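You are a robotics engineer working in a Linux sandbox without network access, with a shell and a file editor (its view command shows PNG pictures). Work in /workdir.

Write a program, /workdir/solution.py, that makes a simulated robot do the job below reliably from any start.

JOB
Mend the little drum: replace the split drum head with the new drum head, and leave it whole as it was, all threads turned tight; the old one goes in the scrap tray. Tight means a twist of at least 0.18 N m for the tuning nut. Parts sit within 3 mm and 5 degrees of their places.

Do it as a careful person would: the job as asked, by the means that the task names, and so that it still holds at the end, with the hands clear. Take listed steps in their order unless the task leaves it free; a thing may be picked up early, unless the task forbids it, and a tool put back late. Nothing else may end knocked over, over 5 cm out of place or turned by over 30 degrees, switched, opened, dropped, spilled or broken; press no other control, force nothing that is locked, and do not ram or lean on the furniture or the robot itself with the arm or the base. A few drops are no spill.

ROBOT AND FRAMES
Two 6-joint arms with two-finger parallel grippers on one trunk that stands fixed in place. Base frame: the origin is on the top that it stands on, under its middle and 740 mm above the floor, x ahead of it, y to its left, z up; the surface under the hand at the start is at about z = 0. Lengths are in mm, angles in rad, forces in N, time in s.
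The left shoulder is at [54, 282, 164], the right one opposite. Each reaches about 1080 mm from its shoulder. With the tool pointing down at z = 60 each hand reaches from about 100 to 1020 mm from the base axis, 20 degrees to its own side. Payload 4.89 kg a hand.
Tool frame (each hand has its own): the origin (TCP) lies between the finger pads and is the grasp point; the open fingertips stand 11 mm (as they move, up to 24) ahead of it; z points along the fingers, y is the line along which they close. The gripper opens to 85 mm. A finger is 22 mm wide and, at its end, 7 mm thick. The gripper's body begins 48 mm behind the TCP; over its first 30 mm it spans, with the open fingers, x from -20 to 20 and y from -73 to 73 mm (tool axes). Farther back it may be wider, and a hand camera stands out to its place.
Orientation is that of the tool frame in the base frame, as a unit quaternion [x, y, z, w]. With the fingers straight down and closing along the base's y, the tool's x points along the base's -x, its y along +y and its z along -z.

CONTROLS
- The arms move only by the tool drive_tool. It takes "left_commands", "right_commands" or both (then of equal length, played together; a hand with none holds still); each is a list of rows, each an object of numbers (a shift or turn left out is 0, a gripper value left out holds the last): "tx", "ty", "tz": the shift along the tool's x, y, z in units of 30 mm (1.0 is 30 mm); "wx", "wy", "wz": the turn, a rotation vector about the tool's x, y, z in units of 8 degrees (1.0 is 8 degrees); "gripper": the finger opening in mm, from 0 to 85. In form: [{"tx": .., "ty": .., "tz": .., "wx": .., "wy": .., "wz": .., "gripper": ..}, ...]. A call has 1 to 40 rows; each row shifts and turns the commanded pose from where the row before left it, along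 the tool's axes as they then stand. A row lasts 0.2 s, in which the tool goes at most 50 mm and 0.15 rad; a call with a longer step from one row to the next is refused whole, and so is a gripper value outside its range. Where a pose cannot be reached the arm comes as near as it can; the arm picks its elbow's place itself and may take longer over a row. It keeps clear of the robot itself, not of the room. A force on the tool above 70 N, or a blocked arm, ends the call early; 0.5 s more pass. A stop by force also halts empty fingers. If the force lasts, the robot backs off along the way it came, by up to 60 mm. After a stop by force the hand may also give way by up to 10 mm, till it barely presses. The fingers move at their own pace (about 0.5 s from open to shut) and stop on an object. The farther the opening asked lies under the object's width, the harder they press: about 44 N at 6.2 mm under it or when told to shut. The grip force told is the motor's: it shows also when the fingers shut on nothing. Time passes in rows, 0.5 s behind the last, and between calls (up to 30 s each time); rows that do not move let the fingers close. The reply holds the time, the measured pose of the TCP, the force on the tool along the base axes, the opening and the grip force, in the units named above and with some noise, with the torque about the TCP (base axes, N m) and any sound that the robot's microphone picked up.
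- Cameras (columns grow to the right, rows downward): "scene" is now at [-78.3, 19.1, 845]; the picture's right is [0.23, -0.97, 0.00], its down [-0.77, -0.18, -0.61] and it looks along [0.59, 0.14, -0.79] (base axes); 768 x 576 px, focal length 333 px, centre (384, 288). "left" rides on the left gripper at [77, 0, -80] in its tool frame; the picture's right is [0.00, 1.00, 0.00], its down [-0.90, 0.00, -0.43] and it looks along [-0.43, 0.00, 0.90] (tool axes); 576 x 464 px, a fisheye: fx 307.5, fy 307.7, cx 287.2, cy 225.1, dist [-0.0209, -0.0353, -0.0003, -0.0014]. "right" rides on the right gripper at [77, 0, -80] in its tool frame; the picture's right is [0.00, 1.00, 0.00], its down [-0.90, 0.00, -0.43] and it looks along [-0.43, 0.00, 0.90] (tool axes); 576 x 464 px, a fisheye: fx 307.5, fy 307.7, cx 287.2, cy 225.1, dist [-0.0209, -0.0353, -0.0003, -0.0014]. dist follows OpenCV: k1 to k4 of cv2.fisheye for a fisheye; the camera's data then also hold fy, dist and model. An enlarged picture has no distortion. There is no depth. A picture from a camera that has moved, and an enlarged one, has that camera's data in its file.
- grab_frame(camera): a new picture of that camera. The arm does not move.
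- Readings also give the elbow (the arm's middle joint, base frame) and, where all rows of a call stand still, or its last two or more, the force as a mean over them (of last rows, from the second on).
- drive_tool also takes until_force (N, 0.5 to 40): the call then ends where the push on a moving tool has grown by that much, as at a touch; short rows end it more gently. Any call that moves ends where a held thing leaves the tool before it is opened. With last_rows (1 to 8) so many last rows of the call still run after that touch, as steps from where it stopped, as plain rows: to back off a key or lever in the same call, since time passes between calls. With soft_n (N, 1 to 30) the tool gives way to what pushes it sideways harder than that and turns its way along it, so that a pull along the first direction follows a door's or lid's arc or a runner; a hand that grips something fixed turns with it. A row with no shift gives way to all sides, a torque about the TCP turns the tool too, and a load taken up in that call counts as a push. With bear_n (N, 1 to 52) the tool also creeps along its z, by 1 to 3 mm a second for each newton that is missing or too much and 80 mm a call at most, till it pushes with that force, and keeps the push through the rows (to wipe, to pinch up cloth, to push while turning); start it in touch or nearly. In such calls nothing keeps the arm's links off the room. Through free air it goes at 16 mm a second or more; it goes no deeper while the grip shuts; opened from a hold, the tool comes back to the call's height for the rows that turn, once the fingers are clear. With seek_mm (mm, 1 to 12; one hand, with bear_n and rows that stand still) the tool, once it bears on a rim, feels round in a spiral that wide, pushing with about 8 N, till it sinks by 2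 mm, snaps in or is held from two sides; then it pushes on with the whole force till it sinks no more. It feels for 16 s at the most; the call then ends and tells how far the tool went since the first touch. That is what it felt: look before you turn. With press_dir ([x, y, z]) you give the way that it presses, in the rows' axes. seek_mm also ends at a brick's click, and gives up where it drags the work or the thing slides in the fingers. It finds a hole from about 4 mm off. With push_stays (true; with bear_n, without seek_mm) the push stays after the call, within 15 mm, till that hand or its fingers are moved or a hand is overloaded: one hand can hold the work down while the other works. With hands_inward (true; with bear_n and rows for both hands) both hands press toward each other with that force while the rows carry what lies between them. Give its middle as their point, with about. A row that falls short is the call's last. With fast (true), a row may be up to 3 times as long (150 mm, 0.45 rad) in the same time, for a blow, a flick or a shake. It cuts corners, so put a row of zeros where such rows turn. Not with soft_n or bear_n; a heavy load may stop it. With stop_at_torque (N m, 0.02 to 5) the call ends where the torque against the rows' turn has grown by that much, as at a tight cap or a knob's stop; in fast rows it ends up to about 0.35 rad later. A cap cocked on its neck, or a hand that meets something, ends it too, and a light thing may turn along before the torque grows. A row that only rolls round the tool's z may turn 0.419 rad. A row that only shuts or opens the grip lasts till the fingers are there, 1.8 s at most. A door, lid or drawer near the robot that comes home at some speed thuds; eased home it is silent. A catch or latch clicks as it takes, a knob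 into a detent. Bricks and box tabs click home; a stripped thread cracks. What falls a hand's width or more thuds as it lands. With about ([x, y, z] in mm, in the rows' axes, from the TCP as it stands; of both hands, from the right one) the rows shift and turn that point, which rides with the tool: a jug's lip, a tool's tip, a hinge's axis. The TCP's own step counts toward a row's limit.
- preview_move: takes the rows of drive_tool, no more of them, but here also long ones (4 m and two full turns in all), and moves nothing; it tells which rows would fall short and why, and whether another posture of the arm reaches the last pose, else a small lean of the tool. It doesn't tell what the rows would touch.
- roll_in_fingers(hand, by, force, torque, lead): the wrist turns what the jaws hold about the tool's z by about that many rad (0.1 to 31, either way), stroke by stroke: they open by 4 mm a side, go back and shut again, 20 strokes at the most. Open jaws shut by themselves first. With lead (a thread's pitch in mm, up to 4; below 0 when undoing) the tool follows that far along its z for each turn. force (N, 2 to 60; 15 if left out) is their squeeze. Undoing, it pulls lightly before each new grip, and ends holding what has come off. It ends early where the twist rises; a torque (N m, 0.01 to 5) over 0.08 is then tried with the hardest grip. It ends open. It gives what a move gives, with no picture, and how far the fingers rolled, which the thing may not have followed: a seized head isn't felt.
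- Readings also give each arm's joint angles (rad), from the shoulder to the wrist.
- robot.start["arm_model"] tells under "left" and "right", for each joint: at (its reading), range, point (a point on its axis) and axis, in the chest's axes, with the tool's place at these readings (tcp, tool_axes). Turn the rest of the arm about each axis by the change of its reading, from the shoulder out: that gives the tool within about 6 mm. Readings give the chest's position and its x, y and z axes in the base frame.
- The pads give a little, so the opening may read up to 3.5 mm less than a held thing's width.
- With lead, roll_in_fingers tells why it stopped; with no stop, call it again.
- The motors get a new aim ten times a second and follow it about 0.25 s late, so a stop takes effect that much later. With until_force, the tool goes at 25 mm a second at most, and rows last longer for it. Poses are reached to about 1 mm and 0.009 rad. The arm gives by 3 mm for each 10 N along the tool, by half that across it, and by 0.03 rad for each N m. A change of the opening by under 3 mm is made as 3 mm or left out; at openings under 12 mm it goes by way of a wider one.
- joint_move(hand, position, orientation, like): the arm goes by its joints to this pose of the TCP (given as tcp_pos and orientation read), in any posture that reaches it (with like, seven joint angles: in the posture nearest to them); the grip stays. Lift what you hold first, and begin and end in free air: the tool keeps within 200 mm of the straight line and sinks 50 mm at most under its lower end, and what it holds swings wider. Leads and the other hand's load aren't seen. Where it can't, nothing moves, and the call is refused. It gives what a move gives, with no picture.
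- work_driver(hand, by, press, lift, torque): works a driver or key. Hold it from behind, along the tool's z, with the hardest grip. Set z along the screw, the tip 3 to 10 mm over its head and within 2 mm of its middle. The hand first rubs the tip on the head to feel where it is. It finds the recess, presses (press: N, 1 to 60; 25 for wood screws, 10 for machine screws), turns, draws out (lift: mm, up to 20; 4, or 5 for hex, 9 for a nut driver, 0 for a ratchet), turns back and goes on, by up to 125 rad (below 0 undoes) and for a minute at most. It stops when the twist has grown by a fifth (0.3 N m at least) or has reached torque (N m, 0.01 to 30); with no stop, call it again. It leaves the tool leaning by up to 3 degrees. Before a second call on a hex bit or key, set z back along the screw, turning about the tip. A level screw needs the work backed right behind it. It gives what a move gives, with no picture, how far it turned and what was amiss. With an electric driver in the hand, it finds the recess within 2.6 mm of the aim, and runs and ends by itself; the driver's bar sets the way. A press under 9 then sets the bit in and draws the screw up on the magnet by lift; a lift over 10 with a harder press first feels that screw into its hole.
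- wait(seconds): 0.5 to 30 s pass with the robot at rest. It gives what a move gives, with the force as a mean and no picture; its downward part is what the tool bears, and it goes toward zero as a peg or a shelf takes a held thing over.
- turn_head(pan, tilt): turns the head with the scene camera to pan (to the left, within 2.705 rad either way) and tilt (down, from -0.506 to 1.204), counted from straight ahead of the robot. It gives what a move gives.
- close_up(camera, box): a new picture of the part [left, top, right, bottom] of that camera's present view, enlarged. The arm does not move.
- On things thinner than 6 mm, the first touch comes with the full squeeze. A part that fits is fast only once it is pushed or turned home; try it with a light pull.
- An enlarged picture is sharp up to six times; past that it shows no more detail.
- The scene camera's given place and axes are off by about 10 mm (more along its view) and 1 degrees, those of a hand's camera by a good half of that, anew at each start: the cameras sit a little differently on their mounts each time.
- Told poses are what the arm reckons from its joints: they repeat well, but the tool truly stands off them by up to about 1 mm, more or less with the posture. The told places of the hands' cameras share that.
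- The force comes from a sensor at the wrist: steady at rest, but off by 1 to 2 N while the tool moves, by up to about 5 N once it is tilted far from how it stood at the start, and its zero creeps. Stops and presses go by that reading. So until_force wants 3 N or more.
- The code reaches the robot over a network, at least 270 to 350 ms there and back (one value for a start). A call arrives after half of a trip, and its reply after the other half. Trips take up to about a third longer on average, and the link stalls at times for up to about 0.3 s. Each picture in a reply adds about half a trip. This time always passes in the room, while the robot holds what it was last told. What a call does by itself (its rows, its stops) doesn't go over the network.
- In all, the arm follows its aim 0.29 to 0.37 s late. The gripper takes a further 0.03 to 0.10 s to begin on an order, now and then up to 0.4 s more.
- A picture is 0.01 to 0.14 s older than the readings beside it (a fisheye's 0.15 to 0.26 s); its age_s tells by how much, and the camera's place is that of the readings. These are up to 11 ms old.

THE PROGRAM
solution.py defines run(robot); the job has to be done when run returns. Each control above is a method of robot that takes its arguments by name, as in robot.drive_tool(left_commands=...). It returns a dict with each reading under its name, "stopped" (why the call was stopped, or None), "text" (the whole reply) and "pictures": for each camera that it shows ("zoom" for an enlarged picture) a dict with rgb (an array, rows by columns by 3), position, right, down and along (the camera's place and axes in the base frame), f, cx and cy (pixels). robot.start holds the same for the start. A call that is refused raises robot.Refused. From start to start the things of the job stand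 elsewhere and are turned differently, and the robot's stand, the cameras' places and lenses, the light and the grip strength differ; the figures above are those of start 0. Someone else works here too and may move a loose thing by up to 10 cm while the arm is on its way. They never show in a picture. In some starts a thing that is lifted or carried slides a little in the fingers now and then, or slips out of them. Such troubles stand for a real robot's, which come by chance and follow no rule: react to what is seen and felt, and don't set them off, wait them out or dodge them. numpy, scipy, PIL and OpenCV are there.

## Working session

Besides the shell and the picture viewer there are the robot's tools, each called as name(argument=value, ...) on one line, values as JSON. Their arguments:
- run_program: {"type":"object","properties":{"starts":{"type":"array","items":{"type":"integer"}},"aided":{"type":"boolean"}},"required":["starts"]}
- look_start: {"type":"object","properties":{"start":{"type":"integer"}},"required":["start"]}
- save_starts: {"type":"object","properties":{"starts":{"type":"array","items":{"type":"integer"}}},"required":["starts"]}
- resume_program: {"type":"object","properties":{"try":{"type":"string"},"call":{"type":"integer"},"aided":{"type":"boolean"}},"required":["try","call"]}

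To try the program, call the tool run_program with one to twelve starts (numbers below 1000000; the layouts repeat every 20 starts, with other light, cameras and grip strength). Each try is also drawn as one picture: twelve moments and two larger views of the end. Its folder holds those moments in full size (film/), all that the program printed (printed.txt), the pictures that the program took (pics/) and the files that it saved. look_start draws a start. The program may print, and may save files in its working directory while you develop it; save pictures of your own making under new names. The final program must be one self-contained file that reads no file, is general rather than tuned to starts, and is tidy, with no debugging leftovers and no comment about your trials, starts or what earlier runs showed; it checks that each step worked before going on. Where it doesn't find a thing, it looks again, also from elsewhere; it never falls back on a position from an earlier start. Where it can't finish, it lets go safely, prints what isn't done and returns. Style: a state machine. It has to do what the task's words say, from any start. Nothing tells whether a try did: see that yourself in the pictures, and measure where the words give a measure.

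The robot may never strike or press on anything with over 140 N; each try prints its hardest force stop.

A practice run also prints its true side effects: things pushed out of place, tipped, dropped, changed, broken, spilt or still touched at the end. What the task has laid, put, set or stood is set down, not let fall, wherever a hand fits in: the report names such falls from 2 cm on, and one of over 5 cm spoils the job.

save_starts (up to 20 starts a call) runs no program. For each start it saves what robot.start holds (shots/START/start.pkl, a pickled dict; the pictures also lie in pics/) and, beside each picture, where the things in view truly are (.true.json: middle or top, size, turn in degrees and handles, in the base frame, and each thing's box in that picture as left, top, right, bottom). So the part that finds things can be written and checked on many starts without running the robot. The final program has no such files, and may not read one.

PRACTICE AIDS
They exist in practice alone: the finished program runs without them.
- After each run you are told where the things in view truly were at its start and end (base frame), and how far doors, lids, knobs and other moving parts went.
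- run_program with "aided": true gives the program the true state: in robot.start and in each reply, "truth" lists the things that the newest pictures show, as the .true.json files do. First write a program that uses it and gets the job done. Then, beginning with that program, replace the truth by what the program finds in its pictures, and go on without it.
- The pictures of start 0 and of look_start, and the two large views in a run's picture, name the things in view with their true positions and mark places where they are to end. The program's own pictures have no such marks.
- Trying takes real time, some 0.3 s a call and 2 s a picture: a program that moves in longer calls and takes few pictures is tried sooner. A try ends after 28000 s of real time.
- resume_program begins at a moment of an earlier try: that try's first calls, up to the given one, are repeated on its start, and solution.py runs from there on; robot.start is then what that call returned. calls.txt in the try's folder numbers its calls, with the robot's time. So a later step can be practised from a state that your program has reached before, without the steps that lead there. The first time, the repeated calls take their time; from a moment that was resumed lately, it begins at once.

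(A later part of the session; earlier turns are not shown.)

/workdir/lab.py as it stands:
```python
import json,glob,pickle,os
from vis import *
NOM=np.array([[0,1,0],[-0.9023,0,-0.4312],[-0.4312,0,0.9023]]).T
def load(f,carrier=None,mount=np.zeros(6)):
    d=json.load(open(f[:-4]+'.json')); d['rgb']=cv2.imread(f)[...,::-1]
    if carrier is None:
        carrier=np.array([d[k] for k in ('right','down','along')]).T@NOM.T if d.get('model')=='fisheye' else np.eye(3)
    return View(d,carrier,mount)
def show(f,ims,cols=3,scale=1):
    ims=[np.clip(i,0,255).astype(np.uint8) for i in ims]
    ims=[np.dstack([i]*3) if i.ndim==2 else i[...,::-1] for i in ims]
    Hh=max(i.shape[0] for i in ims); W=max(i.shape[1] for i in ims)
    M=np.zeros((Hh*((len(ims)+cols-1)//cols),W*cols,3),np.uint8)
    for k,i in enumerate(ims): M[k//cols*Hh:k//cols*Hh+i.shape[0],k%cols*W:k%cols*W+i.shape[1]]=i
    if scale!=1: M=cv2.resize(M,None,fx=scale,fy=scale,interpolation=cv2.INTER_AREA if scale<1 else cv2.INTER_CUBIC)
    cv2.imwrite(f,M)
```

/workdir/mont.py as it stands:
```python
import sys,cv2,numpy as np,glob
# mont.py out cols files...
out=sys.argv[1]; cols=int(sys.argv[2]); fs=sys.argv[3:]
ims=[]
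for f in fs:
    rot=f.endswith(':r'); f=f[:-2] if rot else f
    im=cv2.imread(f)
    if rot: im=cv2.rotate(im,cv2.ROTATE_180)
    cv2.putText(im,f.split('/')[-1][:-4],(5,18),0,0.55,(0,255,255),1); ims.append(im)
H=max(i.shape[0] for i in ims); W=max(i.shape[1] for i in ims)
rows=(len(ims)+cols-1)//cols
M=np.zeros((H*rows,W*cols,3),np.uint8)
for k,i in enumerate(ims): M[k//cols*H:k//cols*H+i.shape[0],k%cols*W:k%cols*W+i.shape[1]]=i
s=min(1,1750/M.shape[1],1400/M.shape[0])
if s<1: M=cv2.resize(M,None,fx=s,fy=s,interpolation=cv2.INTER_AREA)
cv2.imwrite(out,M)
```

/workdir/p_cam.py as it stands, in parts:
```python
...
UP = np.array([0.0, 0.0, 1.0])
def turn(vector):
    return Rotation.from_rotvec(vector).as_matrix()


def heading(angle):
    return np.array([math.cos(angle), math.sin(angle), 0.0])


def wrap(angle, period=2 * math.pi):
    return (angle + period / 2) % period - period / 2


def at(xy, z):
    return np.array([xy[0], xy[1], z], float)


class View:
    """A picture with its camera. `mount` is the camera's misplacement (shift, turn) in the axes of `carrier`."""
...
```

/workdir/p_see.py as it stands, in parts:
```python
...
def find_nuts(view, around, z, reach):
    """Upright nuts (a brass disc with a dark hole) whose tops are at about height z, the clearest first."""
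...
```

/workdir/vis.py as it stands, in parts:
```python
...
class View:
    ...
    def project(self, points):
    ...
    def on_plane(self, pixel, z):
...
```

View /workdir/v/a.png

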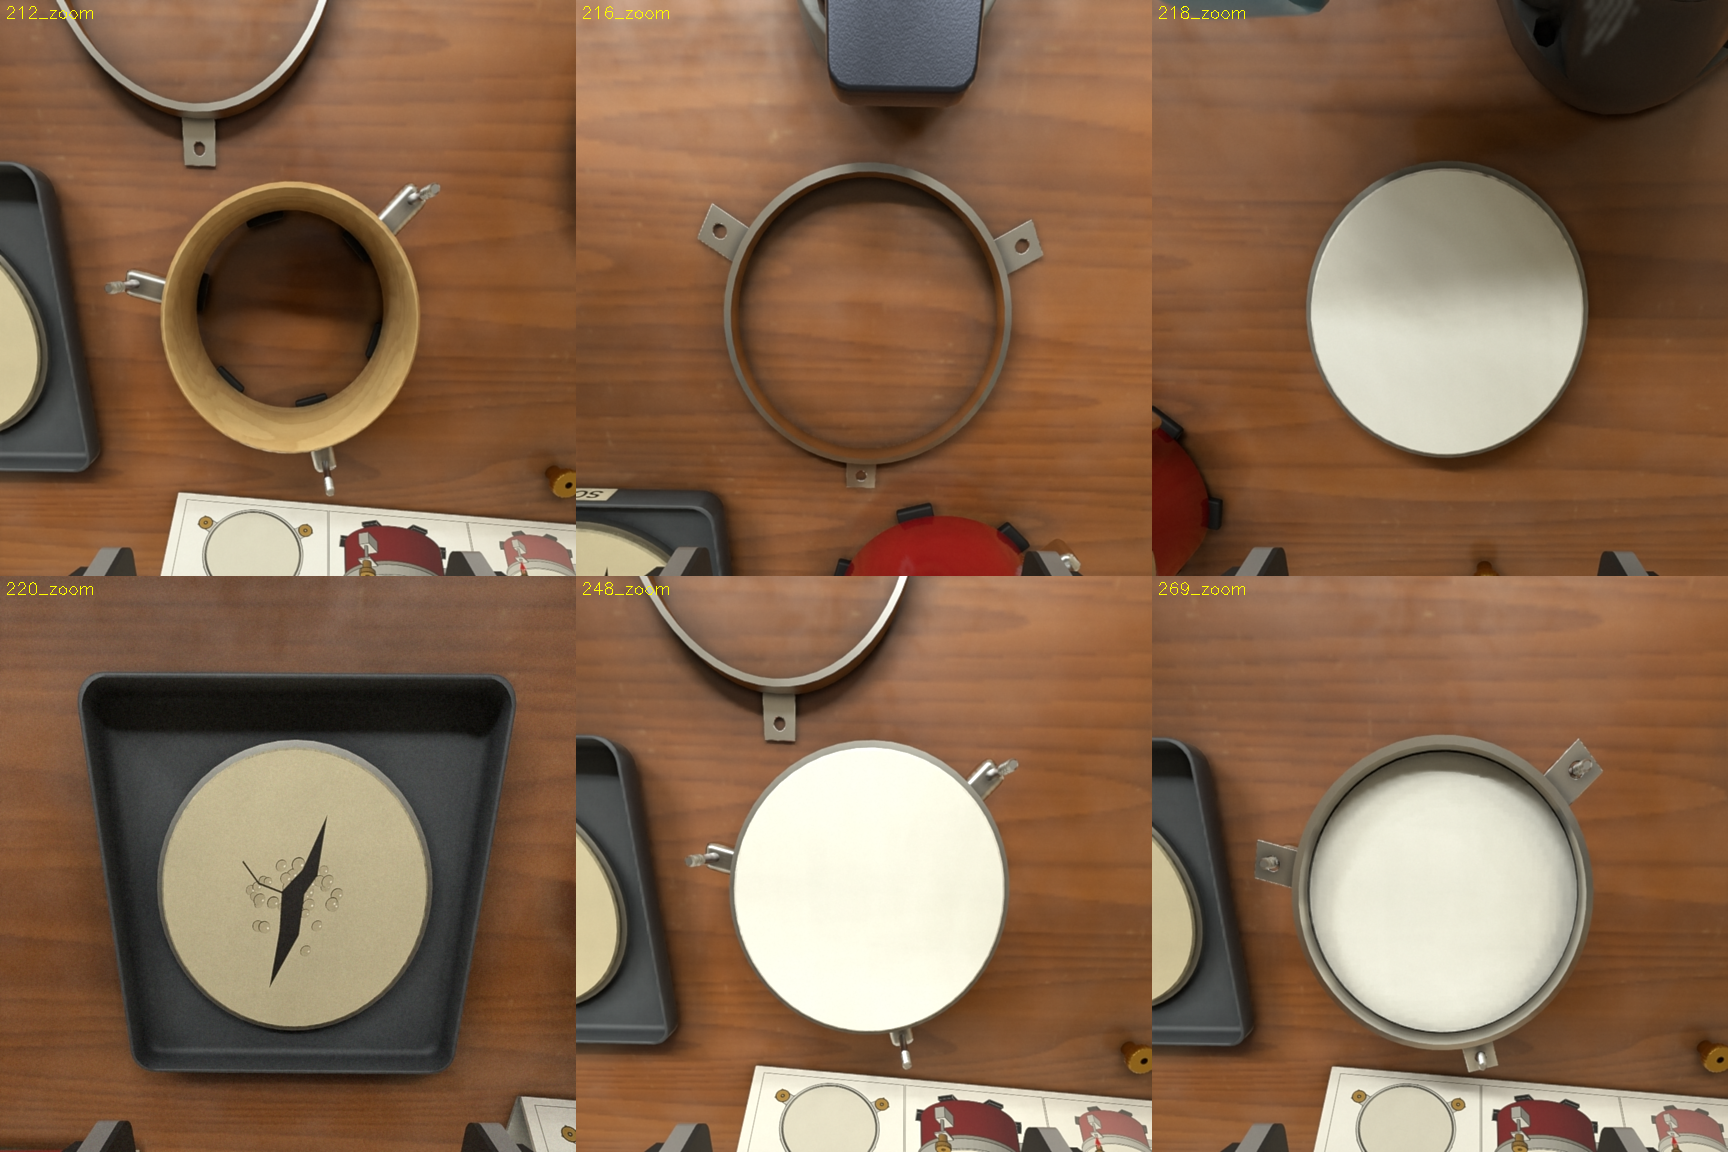

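```bash
cd /workdir && sed -n '/^def run/,$p' runs/008_start0/solution.py; cut -c1-200 runs/008_start0/printed.txt | head -70
```

```text
def run(robot):
    A = Arms(robot); W=Two(A)
    W.free(pair([400,200,220],1.57,104),grip=40)
    t=time.time()
    for k,c in enumerate(([259,397],[251,324],[279,392],[285,344],[304,391],[306,448],[324,400],[477,410])):
        for a in (30,50,70,90,110,130):
            ax=math.radians(a)
            r=prev(A,W,[pair([c[0]+120,c[1]-60,200],ax,104),pair([c[0]+60,c[1]-30,100],ax,104),pair([*c,100],ax,104),pair([*c,50],ax,104)])
            if k==0 and a==30: print(r)
            print(c,a,r['text'][:330].replace('\n',' / '))
    print(time.time()-t)
{'stopped': None, 'text': 'left hand would fall short: row 2, 3, 4 (row 2: the arm would meet the other arm; short by 46.0 mm and 0.0 rad; another posture of the arm reaches the last pose)\nright hand
[259, 397] 30 left hand would fall short: row 2, 3, 4 (row 2: the arm would meet the other arm; short by 46.0 mm and 0.0 rad; another posture of the arm reaches the last pose) / right hand would fall 
[259, 397] 50 left hand would fall short: row 2 (row 2: the arm would meet the other arm; short by 11.0 mm and 0.0 rad; another posture of the arm reaches the last pose) / right hand would fall short:
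[259, 397] 70 left hand would fall short: row 3 (row 3: the arm would meet the other arm; short by 58.0 mm and 0.0 rad; another posture of the arm reaches the last pose) / right hand would fall short:
[259, 397] 90 left hand would fall short: row 3 (row 3: the arm would meet the other arm; short by 46.0 mm and 0.0 rad; no clear posture reaches the last pose from here; it does with the tool turned b
[259, 397] 110 left hand would fall short: row 3, 4 (row 3: the arm would meet the robot's body; short by 20.0 mm and 0.0 rad; no clear posture reaches the last pose from here; it does with the tool t
[259, 397] 130 left hand would fall short: row 2, 3, 4 (row 2: the arm would meet the robot's body; short by 21.0 mm and 0.0 rad; no clear posture reaches the last pose from here; it does with the too
[251, 324] 30 left hand would fall short: row 3 (row 3: the arm would meet the other arm; short by 55.0 mm and 0.0 rad; another posture of the arm reaches the last pose) / right hand would fall short:
[251, 324] 50 left hand would fall short: row 3 (row 3: the arm would meet the other arm; short by 66.0 mm and 0.0 rad; another posture of the arm reaches the last pose) / right hand would fall short:
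[251, 324] 70 left hand would fall short: row 3 (row 3: the arm would meet the other arm; short by 39.0 mm and 0.0 rad; no clear posture reaches the last pose from here; it does with the tool turned b
[251, 324] 90 left hand would fall short: row 3, 4 (row 3: the arm would meet the robot's body; short by 11.0 mm and 0.0 rad; no clear posture reaches the last pose from here; it does with the tool tu
[251, 324] 110 left hand would fall short: row 3, 4 (row 3: the arm would meet the robot's body; short by 56.0 mm and 0.0 rad; no clear posture reaches the last pose from here; it does with the tool t
[251, 324] 130 left hand would fall short: row 2, 3, 4 (row 2: the arm would meet the robot's body; short by 24.0 mm and 0.0 rad; no clear posture reaches the last pose from here)
[279, 392] 30 left hand would fall short: row 2, 3, 4 (row 2: the arm would meet the other arm; short by 21.0 mm and 0.0 rad; another posture of the arm reaches the last pose) / right hand would fall 
[279, 392] 50 left hand would fall short: row 3 (row 3: the arm would meet the other arm; short by 66.0 mm and 0.0 rad; another posture of the arm reaches the last pose) / right hand would fall short:
[279, 392] 70 left hand would fall short: row 3 (row 3: the arm would meet the other arm; short by 42.0 mm and 0.0 rad; another posture of the arm reaches the last pose) / right hand would fall short:
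[279, 392] 90 left hand would fall short: row 3, 4 (row 3: the arm would meet the other arm; short by 15.0 mm and 0.0 rad; another posture of the arm reaches the last pose) / right hand would fall sho
[279, 392] 110 left hand would fall short: row 4 (row 4: the arm would meet the robot's body; short by 23.0 mm and 0.0 rad; no clear posture reaches the last pose from here; it does with the tool turn
[279, 392] 130 left hand would fall short: row 3, 4 (row 3: the arm would meet the robot's body; short by 60.0 mm and 0.0 rad; no clear posture reaches the last pose from here; it does with the tool t
[285, 344] 30 left hand would fall short: row 3 (row 3: the arm would meet the other arm; short by 43.0 mm and 0.0 rad; another posture of the arm reaches the last pose) / right hand would fall short:
[285, 344] 50 left hand would fall short: row 3 (row 3: the arm would meet the other arm; short by 24.0 mm and 0.0 rad; another posture of the arm reaches the last pose) / right hand would fall short:
[285, 344] 70 left hand would fall short: row 3, 4 (row 3: the arm would meet the other arm; short by 13.0 mm and 0.0 rad; another posture of the arm reaches the last pose) / right hand would fall sho
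[285, 344] 90 every row is in reach
[285, 344] 110 left hand would fall short: row 3, 4 (row 3: the arm would meet the robot's body; short by 16.0 mm and 0.0 rad; no clear posture reaches the last pose from here; it does with the tool t
[285, 344] 130 left hand would fall short: row 3, 4 (row 3: the arm would meet the robot's body; short by 53.0 mm and 0.0 rad; no clear posture reaches the last pose from here; it does with the tool t
[304, 391] 30 left hand would fall short: row 3, 4 (row 3: the arm would meet the other arm; short by 57.0 mm and 0.0 rad; another posture of the arm reaches the last pose) / right hand would fall sho
[304, 391] 50 left hand would fall short: row 3 (row 3: the arm would meet the other arm; short by 24.0 mm and 0.0 rad; another posture of the arm reaches the last pose) / right hand would fall short:
[304, 391] 70 left hand would fall short: row 3, 4 (row 3: the arm would meet the other arm; short by 23.0 mm and 0.0 rad; another posture of the arm reaches the last pose) / right hand would fall sho
[304, 391] 90 left hand would fall short: row 4 (row 4: the arm would meet the other arm; short by 28.0 mm and 0.0 rad; another posture of the arm reaches the last pose) / right hand would fall short:
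[304, 391] 110 left hand would fall short: row 4 (row 4: the arm would meet the robot's body; short by 9.0 mm and 0.0 rad; no clear posture reaches the last pose from here; it does with the tool turne
[304, 391] 130 left hand would fall short: row 3, 4 (row 3: the arm would meet the robot's body; short by 29.0 mm and 0.0 rad; no clear posture reaches the last pose from here; it does with the tool t
[306, 448] 30 left hand would fall short: row 2, 3, 4 (row 2: the arm would meet the other arm; short by 12.0 mm and 0.0 rad; another posture of the arm reaches the last pose) / right hand would fall 
[306, 448] 50 left hand would fall short: row 3 (row 3: the arm would meet the other arm; short by 45.0 mm and 0.0 rad; another posture of the arm reaches the last pose) / right hand would fall short:
[306, 448] 70 left hand would fall short: row 3 (row 3: the arm would meet the other arm; short by 39.0 mm and 0.0 rad; another posture of the arm reaches the last pose) / right hand would fall short:
[306, 448] 90 left hand would fall short: row 3, 4 (row 3: the arm would meet the other arm; short by 13.0 mm and 0.0 rad; another posture of the arm reaches the last pose) / right hand would fall sho
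[306, 448] 110 every row is in reach
[306, 448] 130 left hand would fall short: row 3, 4 (row 3: the arm would meet the other arm; short by 21.0 mm and 0.0 rad; no clear posture reaches the last pose from here; it does with the tool turn
[324, 400] 30 left hand would fall short: row 3, 4 (row 3: the arm would meet the other arm; short by 43.0 mm and 0.0 rad; another posture of the arm reaches the last pose) / right hand would fall sho
[324, 400] 50 every row is in reach
[324, 400] 70 every row is in reach
[324, 400] 90 every row is in reach
[324, 400] 110 every row is in reach
[324, 400] 130 left hand would fall short: row 4 (row 4: the arm would meet the robot's body; short by 41.0 mm and 0.0 rad; no clear posture reaches the last pose from here; it does with the tool turn
[477, 410] 30 every row is in reach
[477, 410] 50 every row is in reach
[477, 410] 70 every row is in reach
[477, 410] 90 every row is in reach
[477, 410] 110 right hand would fall short: row 1 (row 1: joint 3 at its end (1 is at the shoulder); short by 4.0 mm and 0.0 rad; no clear posture reaches the last pose from here; it does with the too
[477, 410] 130 right hand would fall short: row 1, 2 (row 1: joint 3 at its end (1 is at the shoulder); short by 41.0 mm and 0.087 rad; no clear posture reaches the last pose from here; it does with t
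19.22533082962036
```

```bash
cd /workdir && python3 - <<'E'
import pickle,json,numpy as np
np.set_printoptions(suppress=True,precision=1)
for s in (0,7):
    st=pickle.load(open(f'shots/{s}/start.pkl','rb'))
    print([k for k in st]); print(st['chest position'],st['head pan, tilt'])
    m=st['arm_model']['left']
    print(json.dumps(m)[:1300])
E
```

```text
['stopped', 'text', 'time_s', 'left_tcp_pos', 'left_orientation', 'left_contact_force', 'left_moment', 'left_width', 'left_grip_force', 'left_joint angles', 'left_elbow', 'right_tcp_pos', 'right_orientation', 'right_contact_force', 'right_moment', 'right_width', 'right_grip_force', 'right_joint angles', 'right_elbow', 'chest position', 'chest axes', 'head pan, tilt', 'pictures', 'arm_model']
[0.2, 0.1, 164.0] [0.23, 0.915]
{"at": [0.04416, 0.25307, 0.00017, 1.45648, 1.70955, 1.57062, 0.04398], "range": [[-2.96706, 2.96706], [-1.65806, 1.95477], [0.0, 0.0], [0.03491, 2.86234], [-1.15192, 4.76475], [-2.96706, 2.96706], [-3.05433, 3.05433]], "point": [[60.0, 420.0, 0.0], [53.9, 282.1, 0.0], [53.9, 282.1, 0.0], [166.0, 408.3, 411.5], [553.8, 391.2, 357.3], [548.2, 264.3, 357.3], [648.1, 259.8, 257.3]], "axis": [[0.0, 0.0, -1.0], [0.0442, 0.999, 0.0], [0.0, 0.0, 0.0], [0.0442, 0.999, 0.0], [-0.0442, -0.999, 0.0], [0.999, -0.0442, 0.0001], [-0.0001, 0.0002, 1.0]], "slides": [false, false, false, false, false, false, false], "tcp": [648.1, 259.8, 115.3], "tool_axes": [[-1.0, 0.0002, -0.0001], [0.0002, 1.0, -0.0002], [0.0001, -0.0002, -1.0]]}
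['stopped', 'text', 'time_s', 'left_tcp_pos', 'left_orientation', 'left_contact_force', 'left_moment', 'left_width', 'left_grip_force', 'left_joint angles', 'left_elbow', 'right_tcp_pos', 'right_orientation', 'right_contact_force', 'right_moment', 'right_width', 'right_grip_force', 'right_joint angles', 'right_elbow', 'chest position', 'chest axes', 'head pan, tilt', 'pictures', 'arm_model']
[-0.0, -0.0, 163.9] [0.099, 1.115]
{"at": [-0.09198, -0.08796, 0.00017, 1.59925, 1.50988, 1.57045, -0.09303], "range": [[-2.96706, 2.96706], [-1.65806, 1.95477], [0.0, 0.0], [0.03491, 2.86234], [-1.15192, 4.76475], [-2.96706, 2.96706], [-3.05433, 3.05433]], "point": [[60.0, 420.0, 0.0], [72.7, 282.6, 0.0], [72.7, 282.6, 0.0], [23.5, 409.6, 423.4], [413.1, 445.6, 446.7], [424.8, 319.1, 446.7], [524.2, 328.2, 346.5]], "axis": [[0.0, 0.0, -1.0], [-0.0919, 0.9958, 0.0], [0.0, 0.0, 0.0], [-0.0919, 0.9958, 0.0], [0.0919, -0.9958, 0.0], [0.9958, 0.0919, -0.0015], [0.0015, 0.0005, 1.0]], "slides": [false, false, false, false, false, false, false], "tcp": [524.0, 328.2, 204.5], "tool_axes": [[-1.0, 0.001, 0.0015], [0.001, 1.0, -0.0005], [-0.0015, -0.0005, -1.0]]}
```

```bash
cd /workdir && cat > p_move.py <<'E'


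# ---------------------------------------------------------------- moving the arms

def pose(place, yaw=0.0, lean=(0.0, 0.0)):
    """A tool pose: place, yaw about the vertical (0: hand camera toward the robot), and a lean as a level rotation vector."""
    return np.array([place[0], place[1], place[2], yaw, lean[0], lean[1]], float)


def tool_axes(tool):
    return turn([tool[4], tool[5], 0.0]) @ turn(UP * tool[3]) @ np.diag([-1.0, 1.0, -1.0])


def row_between(first, second):
    axes = tool_axes(first)
    shift = axes.T @ (second[:3] - first[:3]) / 30.0
    twist = Rotation.from_matrix(axes.T @ tool_axes(second)).as_rotvec() / math.radians(8)
    return dict(zip(('tx', 'ty', 'tz', 'wx', 'wy', 'wz'), map(float, [*shift, *twist])))


def roll_rows(angle, step=ROLL_STEP):
    """Rows that only roll the tool; above 0 is clockwise from above, which screws in."""
    count = max(1, math.ceil(abs(angle) / step))
    return [{'wz': float(angle / count / math.radians(8))} for _ in range(count)]


def rows_along(aims, ways, step, bend):
    """Rows that lead the hands in step from `aims` through `ways`, each a dict of one pose a hand."""
    rows = {hand: [] for hand in ways[0]}
    for way in ways:
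        gaps = {hand: way[hand] - aims[hand] for hand in rows}
        count = max(math.ceil(max(np.linalg.norm(gap[:3]) / step, np.linalg.norm(gap[3:]) / bend, 1))
                    for gap in gaps.values())
        for hand, gap in gaps.items():
            rows[hand] += [row_between(aims[hand] + gap * i / count, aims[hand] + gap * (i + 1) / count)
                           for i in range(count)]
        aims = way
    return rows


class Arms:
    """The robot's controls, with the newest readings and the poses last aimed at."""

    def __init__(self, robot):
        self.robot = robot
        self.state = robot.start
        self.aims = {hand: self.pose(hand) for hand in HANDS}

    def do(self, control, **arguments):
        reply = getattr(self.robot, control)(**arguments)
        if 'left_tcp_pos' in reply:
            self.state = reply
        return reply

    def pose(self, hand):
        axes = Rotation.from_quat(self.state[hand + '_orientation']).as_matrix()
        across = np.cross(-UP, axes[:, 2])
        lean = across / max(np.linalg.norm(across), 1e-9) * math.acos(np.clip(-axes[2, 2], -1, 1))
        upright = turn(-lean) @ axes
        joints = self.state[hand + '_joint angles']
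        roughly = (joints[-1] - joints[0]) * (1 if hand == 'left' else -1)
        yaw = roughly + wrap(math.atan2(-upright[1, 0], -upright[0, 0]) - roughly)
        return pose(self.state[hand + '_tcp_pos'], yaw, lean)

    def wrist(self, hand):
        return self.state[hand + '_joint angles'][-1]

    def width(self, hand):
        return self.state[hand + '_width']

    def force(self, hand):
        return np.array(self.state.get(hand + '_mean force', self.state[hand + '_contact_force']), float)

    def drive(self, rows, **options):
        """Plays these rows (a list for each hand); tells why they were stopped, if they were."""
        for first in range(0, max(map(len, rows.values())), 40):
            part = {hand + '_commands': commands[first:first + 40] for hand, commands in rows.items()}
            stopped = self.do('drive_tool', **part, **options)['stopped']
            if stopped:
                return stopped
        return None

    def follow(self, ways, grip=None, step=STRIDE, bend=0.14, afresh=True, **options):
        """Leads the hands through `ways`: from where they are, or (to keep a squeeze) from where they were aimed."""
        if afresh:
            self.aims = {hand: self.pose(hand) for hand in HANDS}
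        rows = rows_along(self.aims, ways, step, bend)
        if grip is not None:
            for commands in rows.values():
                commands[0]['gripper'] = float(grip)
        self.aims.update(ways[-1])
        return self.drive(rows, **options)

    def move(self, hand, *poses, **options):
        return self.follow([{hand: tool} for tool in poses], **options)

    def settle(self, way, within=0.5):
        """Corrects what is left of a move in free air; tells how far the hands still are from their poses."""
        for tries_left in (2, 1, 0):
            miss = max(np.linalg.norm((self.pose(hand) - tool) * [1, 1, 1, 40, 60, 60]) for hand, tool in way.items())
            if miss < within or not tries_left:
                return miss
            self.follow([way])

    def grip(self, hand, opening):
        return self.drive({hand: [{'gripper': float(opening)}, {}]})

    def reaches(self, ways):
        """Whether the arms can pass through these ways from where they are."""
        rows = rows_along({hand: self.pose(hand) for hand in HANDS}, ways, 400.0, 1.0)
        try:
            reply = self.robot.preview_move(**{hand + '_commands': commands for hand, commands in rows.items()})
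        except self.robot.Refused:
            return False
        return 'fall short' not in reply['text']
E
cat > p_const.py <<'E'
HANDS = ('left', 'right')
STRIDE = 48.0
ROLL_STEP = 0.415
NUT_HOLE = 3.1
STUD_CIRCLE = 105.0
E
cat > dev2.py <<'E'

np.set_printoptions(suppress=True,precision=2,linewidth=200)
def T(A,name):
    return [(t['centre'],t['yaw'],t['tilt']) for t in A.state.get('truth',[]) if name in t['name'] and 'centre' in t]
def extra(r):
    return [l for l in r['text'].split('\n') if not l.startswith(('left_','right_','chest','head pan','time_s')) and 'allow' not in l and 'stopped' not in l]
def b2(A,h='left'):
    r=A.state; return f"t={r['time_s']} p={r[h+'_tcp_pos']} F={A.force(h)} Mz={r[h+'_moment'][2]} w={r[h+'_width']} j7={r[h+'_joint angles'][-1]} {(r['stopped'] or '')[:90]} {extra(r) or ''}"
M0=np.array([2.2,-1.8,-13.1,0.002,-0.007,-0.012])
def zoom(A,h,box,m=M0):
    r=A.do('close_up',camera=h,box=box)
    return View(r['pictures']['zoom'],tool_axes(A.pose(h)),m)
def lookat(A,h,c,z,yaw=0,hh=283,m=M0):
    A.move(h,pose(at(c,z+hh-80)+37*heading(yaw),yaw),grip=85)
    return zoom(A,h,[152,5,422,275],m)
def nut(A,n):
    return [t for t in T(A,'nut') if np.hypot(t[0][0]-n[0],t[0][1]-n[1])<20]
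E
python3 -c "import numpy as np; print(np.load('m0left.npy').tolist())"
cat > e11.py <<'E'
def run(robot):
    A = Arms(robot); h='left'
    studs=([486.3,80.6],[310,125.1],[359.5,-49.8])
    for i,(n,off) in enumerate(zip(studs,(0,2.0,3.5))):
        for tries in range(4):
            v=lookat(A,h,[500,340],28); ns=find_nuts(v,[500,340],28,150); print('nuts',ns)
            src=ns[0]
            A.move(h,pose(at(src,100)),grip=50)
            v=zoom(A,h,[187,120,387,320]); ns=find_nuts(v,src,28,15); print('near',ns,nut(A,src))
            if not ns: continue
            src=ns[0]
            A.move(h,pose(at(src,70))); print(A.settle({h:pose(at(src,70))}))
            A.move(h,pose(at(src,42.5)),until_force=5)
            A.grip(h,19); print('got',b2(A))
            if A.width(h)>22: break
        A.move(h,pose(at(src,190)),pose(at(n,190)))
        yaw=A.pose(h)[3]+2.85-A.wrist(h)
        A.drive({h:roll_rows(A.pose(h)[3]-yaw)})
        aim=[n[0]+off,n[1]]
        A.move(h,pose(at(aim,163),yaw)); print(A.settle({h:pose(at(aim,163),yaw)})); print('over',b2(A))
        zoom(A,h,[227,220,347,340])
        A.move(h,pose(at(aim,144),yaw),step=2,until_force=4); print('touch',b2(A),nut(A,n))
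        if A.pose(h)[2]>150:
            A.do('drive_tool',left_commands=[{}]*3,bear_n=5,seek_mm=5); print('seek',b2(A),nut(A,n))
        for k in range(11):
            if k: A.drive({h:[dict(gripper=34)]+roll_rows(-5.7)})
            A.drive({h:[dict(gripper=19),dict(tz=0.9/30)]+roll_rows(5.7)},stop_at_torque=0.1); print('turn',k,b2(A),nut(A,n))
            if A.state['stopped']: break
        print(T(A,'hoop'),T(A,'new drum head'))
        A.grip(h,40)
        A.move(h,A.pose(h)+[0,0,55,0,0,0])
        A.drive({h:roll_rows(A.pose(h)[3])})
    v=lookat(A,h,[385,52],127); print(find_nuts(v,[385,52],127,150),T(A,'nut'),T(A,'hoop'),T(A,'new drum head'))
E
cat > b.sh <<'E'
cat p_cam.py p_const.py p_see.py p_move.py dev2.py $1 > solution.py; python3 -m py_compile solution.py
E
sh b.sh e11.py
```

```text
[2.252008756727279, -1.7593470627795498, -13.144963964269479, 0.001704613820394586, -0.006943436003969757, -0.011633883914122253]
```

resume_program(try="010_start0", call=234, aided=true)

```text
start 0: the program ran to its end; ended at 874 s after 160 calls; force stops 0; side effects: none; picture: runs/012_start0/film.png
truly, at the start (base frame, mm): drum shell middle [397.0, 55.0, 58.0], turned -74.0 degrees; new drum head middle [251.0, 324.0, 37.0], turned 164.0 degrees; drum hoop middle [398.0, 56.0, 106.0], turned -74.0 degrees; tuning nut middle [486.0, 81.0, 113.0], turned -74.0 degrees; tuning nut middle [310.0, 125.0, 113.0], turned -74.0 degrees; tuning nut middle [359.0, -50.0, 113.0], turned -74.0 degrees; split drum head middle [385.0, 52.0, 95.0], turned -74.0 degrees; scrap top [400.0, -230.0, 4.0], turned -90.0 degrees; drum leaflet middle [657.0, 150.0, 133.0], turned -95.0 degrees; stock box middle [760.0, 450.0, 28.0], turned -89.0 degrees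; scrap tray middle [400.0, -230.0, 15.0], turned -90.0 degrees; single sleeve middle [688.0, -452.0, 10.0], turned -89.0 degrees; single sleeve middle [693.0, -447.0, 6.0], turned -89.0 degrees; single sleeve middle [693.0, -454.0, 2.0], turned -93.0 degrees
truly, at the end (base frame, mm): 
.2] F=[-0.4 -0.4  0.9] Mz=0.02 w=19.6 j7=-2.855   []
turn 6 t=713.0 p=[312.2, 125.2, 140.0] F=[-0.4 -0.7  1.2] Mz=0.05 w=19.6 j7=2.283 stopped in row 5 (left hand): the torque grew by the amount asked; the commanded pose is n  []
[] []
nuts [array([436.62, 353.34,  28.  ]), array([520.49, 358.54,  28.  ]), array([452.99, 355.61,  28.  ])]
near [array([436.02, 353.12,  28.  ])] []
0.43126266184634876
got t=728.2 p=[436.1, 353.2, 42.3] F=[-0.4  -0.38  0.88] Mz=0.03 w=19.2 j7=-0.185  
nuts [array([436.87, 352.88,  28.  ]), array([520.41, 358.32,  28.  ]), array([452.9 , 354.96,  28.  ])]
near [array([436.09, 353.49,  28.  ])] []
0.6252864717686725
got t=740.3 p=[435.7, 353.7, 43.4] F=[-0.44 -0.54  0.72] Mz=0.03 w=19.2 j7=-0.185  
nuts [array([437.34, 353.37,  28.  ]), array([520.72, 358.56,  28.  ])]
near [array([436.18, 353.26,  28.  ])] []
1.5581116341354793
got t=752.6 p=[436.1, 353.9, 43.1] F=[-0.45 -0.57  0.83] Mz=0.05 w=19.2 j7=-0.187  
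nuts [array([436.89, 353.37,  28.  ]), array([520.35, 358.48,  28.  ]), array([452.92, 354.86,  28.  ])]
near [array([435.79, 353.52,  28.  ])] []
0.5321665371564973
got t=764.6 p=[435.9, 353.8, 42.9] F=[-0.26 -0.43  0.97] Mz=0.04 w=19.2 j7=-0.188  
0.46073635219112213
over t=771.5 p=[363.3, -49.6, 163.1] F=[-0.2 -0.5  0.7] Mz=0.03 w=19.2 j7=2.843  
touch t=775.1 p=[363.2, -49.9, 148.4] F=[-0.8 -0.1  2.5] Mz=0.04 w=19.2 j7=2.841 stopped in row 10 (left hand): the force on the tool changed by as much as was asked; the   []
turn 0 t=779.7 p=[363.1, -48.9, 146.7] F=[-0.7 -0.4  0.6] Mz=0.01 w=19.2 j7=-2.859   []
turn 1 t=788.4 p=[363.1, -50.0, 146.6] F=[-0.4 -0.1  0.9] Mz=0.02 w=19.2 j7=-2.862   []
turn 2 t=797.0 p=[362.7, -49.5, 144.9] F=[ 0.  -0.4  0.5] Mz=0.03 w=19.6 j7=-2.855   []
turn 3 t=805.6 p=[362.5, -49.7, 144.0] F=[-0.1 -0.6  0.3] Mz=0.02 w=19.6 j7=-2.857   []
turn 4 t=814.1 p=[362.5, -49.9, 144.0] F=[-0.3 -0.8  0.6] Mz=0.02 w=19.6 j7=-2.855   []
turn 5 t=822.9 p=[362.9, -49.8, 142.3] F=[-0.4 -0.3  0.8] Mz=0.03 w=19.2 j7=-2.861   []
turn 6 t=831.5 p=[362.5, -49.4, 141.4] F=[-0.2 -0.5  0.6] Mz=0.03 w=19.6 j7=-2.857   []
turn 7 t=840.2 p=[363.0, -49.5, 140.8] F=[ 0.  -0.8  0.8] Mz=0.02 w=19.6 j7=-2.864   []
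turn 8 t=848.8 p=[363.2, -49.5, 139.5] F=[-0.3 -0.4  0.7] Mz=0.03 w=19.6 j7=-2.857   []
turn 9 t=857.4 p=[363.3, -49.6, 139.3] F=[-0.3 -0.7  0.5] Mz=0.02 w=19.6 j7=-2.859   []
turn 10 t=866.0 p=[362.7, -49.5, 137.7] F=[-0.1 -0.7  0.9] Mz=0.03 w=19.6 j7=-2.859   []
[] []
[array([489.11,  67.1 , 127.  ])] [] [] []
```

```bash
cd /workdir; head -32 runs/012_start0/printed.txt | cut -c1-220; ls runs/012_start0/pics | grep png | tr '\n' ' '
```

```text
nuts [array([460.55, 360.56,  28.  ]), array([521.29, 300.49,  28.  ]), array([520.81, 358.87,  28.  ])]
near [array([460.22, 360.03,  28.  ])] [([460.0, 360.0, 14.0], 122.0, 0)]
0.7294308091671601
got t=499.1 p=[459.9, 359.7, 42.0] F=[-0.07 -0.32  1.01] Mz=0.03 w=24.1 j7=-0.195  
0.6976660159003886
over t=507.9 p=[486.1, 81.0, 163.2] F=[ 0.  -0.7  0.2] Mz=0.03 w=24.1 j7=2.843  
touch t=511.6 p=[486.3, 81.3, 146.7] F=[-0.2  0.1  0.7] Mz=0.02 w=24.1 j7=2.847 stopped in row 10 (left hand): the force on the tool changed by as much as was asked; the   [([486.0, 82.0, 119.0], -110.0, 0)]
turn 0 t=516.2 p=[486.6, 81.4, 145.6] F=[2.5 0.1 0.4] Mz=0.05 w=24.1 j7=-2.855   [([486.0, 81.0, 118.0], -76.0, 0)]
turn 1 t=524.9 p=[486.1, 81.7, 144.6] F=[-0.8  0.   1. ] Mz=0.04 w=25.6 j7=-2.854   [([486.0, 81.0, 117.0], -42.0, 0)]
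turn 2 t=534.7 p=[486.2, 81.5, 144.6] F=[-0.9  0.7  3.6] Mz=0.05 w=26.0 j7=-2.861   [([486.0, 82.0, 116.0], -9.0, 0)]
turn 3 t=543.8 p=[486.5, 81.5, 143.0] F=[ 0.1 -0.4  0.4] Mz=0.05 w=25.2 j7=-2.852   [([486.0, 82.0, 115.0], 23.0, 0)]
turn 4 t=553.1 p=[486.6, 81.6, 142.1] F=[ 0.  -0.6  0.3] Mz=0.04 w=24.1 j7=-2.852   [([486.0, 82.0, 114.0], 60.0, 0)]
turn 5 t=562.9 p=[486.8, 81.5, 140.8] F=[ 3.6 -0.2  0.8] Mz=0.05 w=24.1 j7=-2.855   [([486.0, 82.0, 114.0], 106.0, 0)]
turn 6 t=573.1 p=[486.6, 81.7, 140.4] F=[-0.4  0.2  0.4] Mz=0.05 w=24.1 j7=-2.85   [([486.0, 82.0, 113.0], 151.0, 0)]
turn 7 t=583.3 p=[486.8, 81.4, 139.1] F=[2.6 0.2 0.6] Mz=0.07 w=24.1 j7=-2.854   [([487.0, 82.0, 112.0], -164.0, 0)]
turn 8 t=591.5 p=[487.0, 81.2, 139.1] F=[1.1 0.  0.7] Mz=0.0 w=24.1 j7=-0.188 stopped in row 11 (left hand): the torque grew by the amount asked; the commanded pose is   [([487.0, 82.0, 111.0], 33.0, 0)]
[([400.0, 57.0, 111.0], -74.0, 4)] [([385.0, 53.0, 101.0], 180.0, 4)]
nuts [array([520.97, 300.39,  28.  ]), array([520.4, 358.7,  28. ])]
near [array([521.49, 300.1 ,  28.  ])] [([521.0, 300.0, 14.0], 131.0, 0)]
0.5022794648938353
got t=607.9 p=[522.0, 299.8, 41.7] F=[-0.2 -0.3  1. ] Mz=0.03 w=18.9 j7=-0.03  
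nuts [array([436.41, 352.84,  28.  ]), array([520.15, 358.15,  28.  ]), array([452.79, 355.1 ,  28.  ])]
near [array([436.18, 353.52,  28.  ])] []
1.1993776831194698
got t=620.2 p=[436.1, 353.7, 43.0] F=[-0.42 -0.38  0.73] Mz=0.03 w=18.9 j7=-0.187  
nuts [array([436.51, 353.39,  28.  ]), array([520.37, 358.4 ,  28.  ]), array([453.35, 354.18,  28.  ])]
near [array([436.14, 353.48,  28.  ])] []
0.5314302026965965
got t=632.5 p=[435.6, 353.7, 42.0] F=[-0.55 -0.33  0.76] Mz=0.03 w=19.2 j7=-0.182  
nuts [array([437.48, 353.58,  28.  ]), array([520.55, 358.68,  28.  ])]
near [array([436.11, 353.3 ,  28.  ])] []
1.0235607605848385
278_zoom.png 280_zoom.png 282_zoom.png 293_zoom.png 320_zoom.png 322_zoom.png 329_zoom.png 331_zoom.png 338_zoom.png 340_zoom.png 348_zoom.png 350_zoom.png 361_zoom.png 382_zoom.png 384_zoom.png 389_zoom.png 391_zoom.png 398_zoom.png 401_zoom.png 408_zoom.png 410_zoom.png 419_zoom.png 448_zoom.png 
```

```bash
cd /workdir && P=runs/012_start0/pics; python3 mont.py v/a.png 4 $P/320_zoom.png $P/322_zoom.png $P/329_zoom.png $P/331_zoom.png $P/293_zoom.png $P/361_zoom.png $P/419_zoom.png $P/448_zoom.png
```

```text
(no output)
```

View /workdir/v/a.png

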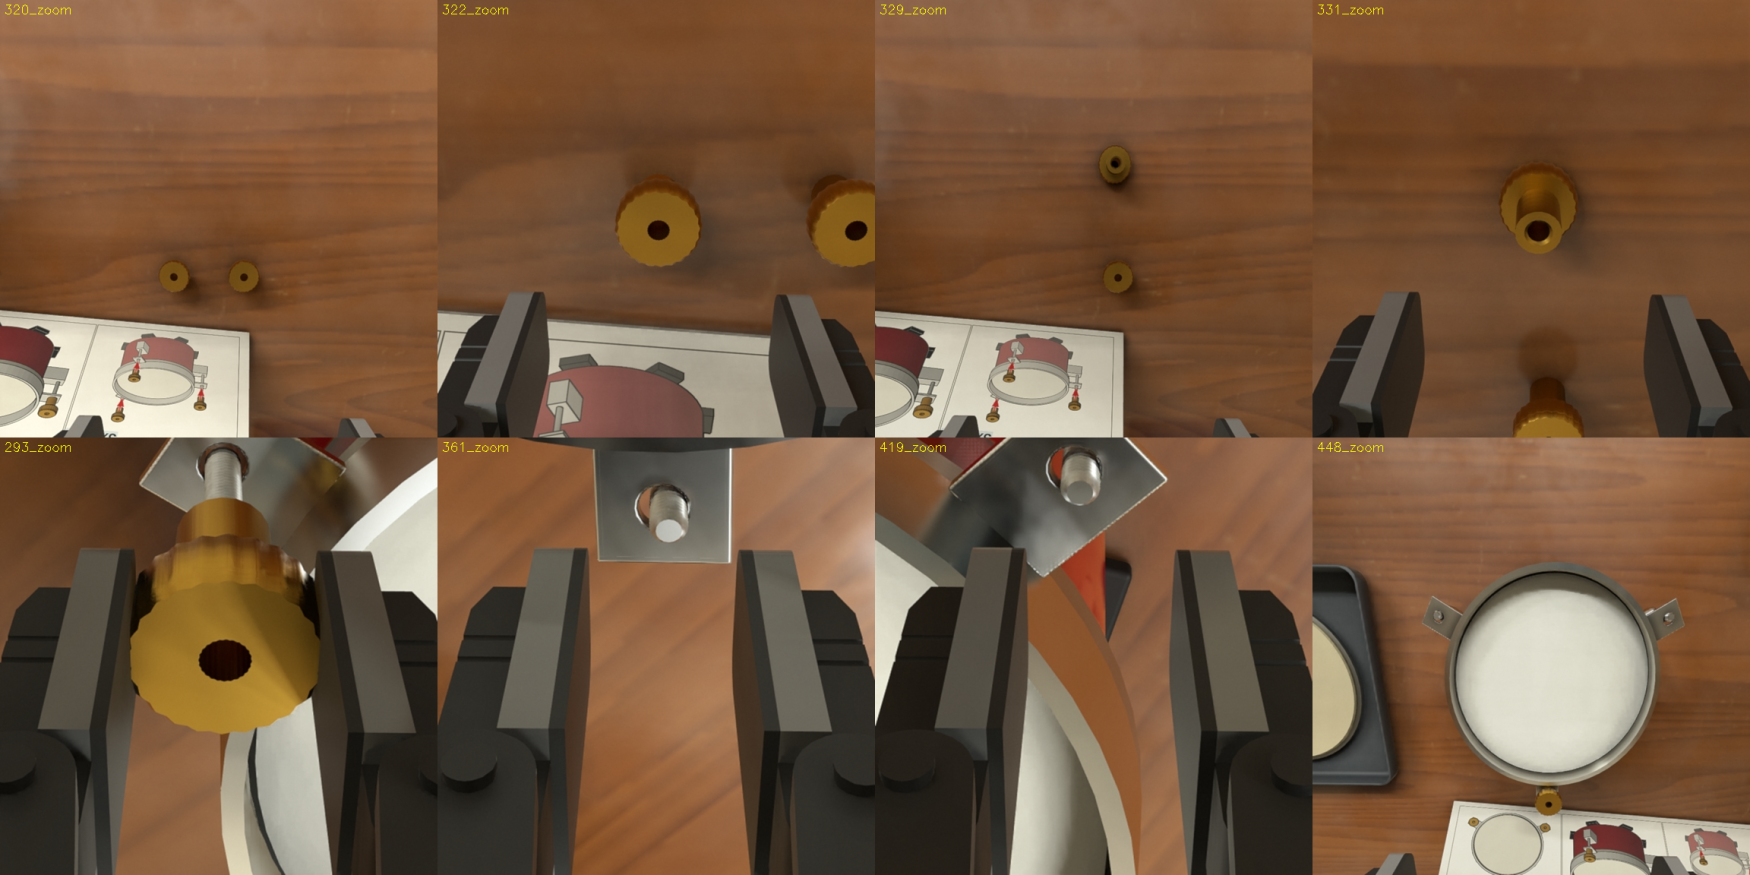

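```bash
cd /workdir && tail -3 runs/011_start0/calls.txt; cat > e12.py <<'E'
def run(robot):
    A = Arms(robot); h='left'
    A.move(h,pose(at(A.pose(h),260)))
    for c in ([250,-20],[520,430]):
        v=lookat(A,h,c,13); print(T(A,'nut'))
        ns=sorted(T(A,'nut'),key=lambda t:np.hypot(t[0][0]-c[0],t[0][1]-c[1]))
        c=ns[0][0]
        for yaw,hh,back in ((0,283,0),(0,190,0),(-1.2,190,0),(0,190,77),(-1.2,190,77)):
            A.move(h,pose(at(c,13+hh-80)+(77-back)*heading(yaw),yaw),grip=85)
            v=View(A.do('grab_frame',camera=h)['pictures'][h],tool_axes(A.pose(h)),M0); p=v.project(c)
            zoom(A,h,[int(p[0])-50,int(p[1])-50,int(p[0])+50,int(p[1])+50]); print(p,T(A,'nut'))
        A.move(h,pose(at(A.pose(h),260)))
E
sh b.sh e12.py
```

```text
351 834.5 s drive_tool
352 835.9 s drive_tool
353 837.7 s drive_tool
```

resume_program(try="011_start0", call=353, aided=true)

```text
start 0: the program crashed; ended at 842 s after 3 calls; force stops 0; side effects: none; picture: runs/013_start0/film.png
truly, at the start (base frame, mm): drum shell middle [397.0, 55.0, 58.0], turned -74.0 degrees; new drum head middle [251.0, 324.0, 37.0], turned 164.0 degrees; drum hoop middle [398.0, 56.0, 106.0], turned -74.0 degrees; tuning nut middle [486.0, 81.0, 113.0], turned -74.0 degrees; tuning nut middle [310.0, 125.0, 113.0], turned -74.0 degrees; tuning nut middle [359.0, -50.0, 113.0], turned -74.0 degrees; split drum head middle [385.0, 52.0, 95.0], turned -74.0 degrees; scrap top [400.0, -230.0, 4.0], turned -90.0 degrees; drum leaflet middle [657.0, 150.0, 133.0], turned -95.0 degrees; stock box middle [760.0, 450.0, 28.0], turned -89.0 degrees; scrap tray middle [400.0, -230.0, 15.0], turned -90.0 degrees; single sleeve middle [688.0, -452.0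, 10.0], turned -89.0 degrees; single sleeve middle [693.0, -447.0, 6.0], turned -89.0 degrees; single sleeve middle [693.0, -454.0, 2.0], turned -93.0 degrees
truly, at the end (base frame, mm): 
[]
Traceback (most recent call last):
  File "solution.py", line 285, in run
    c=ns[0][0]
      ~~^^^
IndexError: list index out of range
```

```bash
cd /workdir; ls runs/013_start0/pics; python3 mont.py v/a.png 2 runs/013_start0/pics/*.png
```

```text
410_zoom.json
410_zoom.png
```

View /workdir/v/a.png

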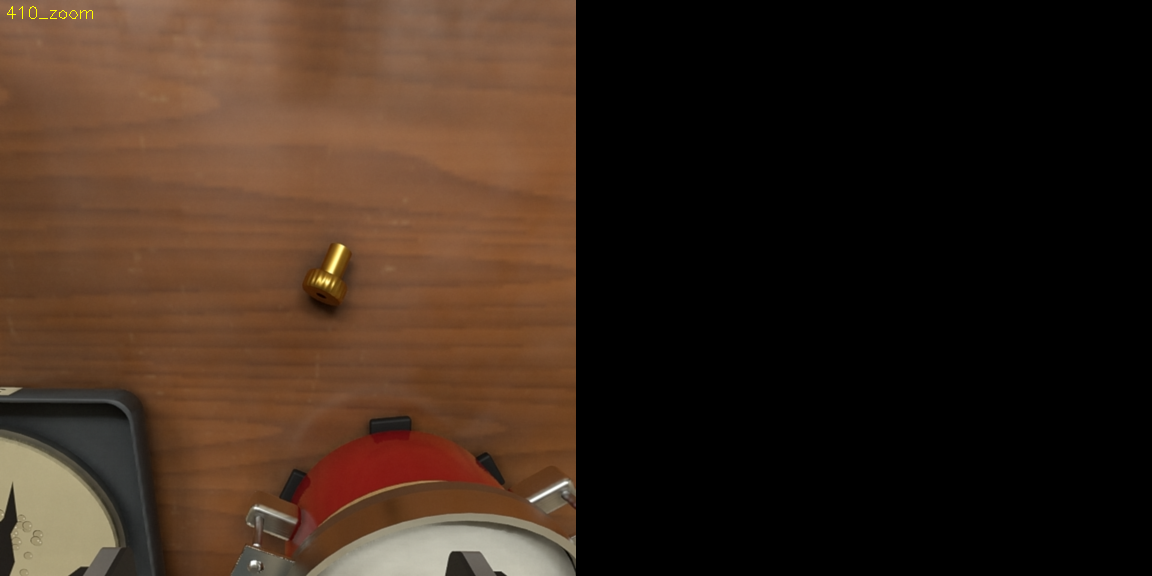

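```bash
cd /workdir && python3 - <<'E'
from lab import *
m=np.load('m0left.npy')
v=load('runs/013_start0/pics/410_zoom.png',np.diag([-1.,1,-1]),m); print(v.on_plane([329,274],11))
E
cat > e12.py <<'E'
def run(robot):
    A = Arms(robot); h='left'
    A.move(h,pose(at(A.pose(h),260)))
    for c in ([232,3,12],[520,430,14]):
        v=lookat(A,h,c,13)
        if c[0]>400:
            ns=find_nuts(v,c,28,100); print(ns)
            if ns: c=at(ns[0],14)
        for yaw,hh,back in ((0,190,0),(-1.2,190,0),(0,190,77),(-1.2,190,77)):
            A.move(h,pose(at(c,13+hh-80)+(77-back)*heading(yaw),yaw),grip=85)
            v=View(A.do('grab_frame',camera=h)['pictures'][h],tool_axes(A.pose(h)),M0); p=v.project(c)
            print(p,T(A,'nut'))
            zoom(A,h,[int(p[0])-50,int(p[1])-50,int(p[0])+50,int(p[1])+50])
        A.move(h,pose(at(A.pose(h),260)))
E
sh b.sh e12.py
```

```text
[217.17109939   2.41416946  11.        ]
```

resume_program(try="011_start0", call=353, aided=true)

```text
start 0: the program ran to its end; ended at 879 s after 31 calls; force stops 0; side effects: none; picture: runs/014_start0/film.png
truly, at the start (base frame, mm): drum shell middle [397.0, 55.0, 58.0], turned -74.0 degrees; new drum head middle [251.0, 324.0, 37.0], turned 164.0 degrees; drum hoop middle [398.0, 56.0, 106.0], turned -74.0 degrees; tuning nut middle [486.0, 81.0, 113.0], turned -74.0 degrees; tuning nut middle [310.0, 125.0, 113.0], turned -74.0 degrees; tuning nut middle [359.0, -50.0, 113.0], turned -74.0 degrees; split drum head middle [385.0, 52.0, 95.0], turned -74.0 degrees; scrap top [400.0, -230.0, 4.0], turned -90.0 degrees; drum leaflet middle [657.0, 150.0, 133.0], turned -95.0 degrees; stock box middle [760.0, 450.0, 28.0], turned -89.0 degrees; scrap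 tray middle [400.0, -230.0, 15.0], turned -90.0 degrees; single sleeve middle [688.0, -452.0, 10.0], turned -89.0 degrees; single sleeve middle [693.0, -447.0, 6.0], turned -89.0 degrees; single sleeve middle [693.0, -454.0, 2.0], turned -93.0 degrees
truly, at the end (base frame, mm): 
[286.05  90.14] []
[292.49  85.5 ] []
[288.52 200.41] []
[288.73 199.6 ] []
[array([509.34, 458.14,  28.  ])]
[291.71  89.43] []
[289.78  89.52] []
[288.77 201.39] []
[288.17 201.96] []
```

```bash
cd /workdir; python3 mont.py v/a.png 5 runs/014_start0/pics/*zoom.png
```

```text
(no output)
```

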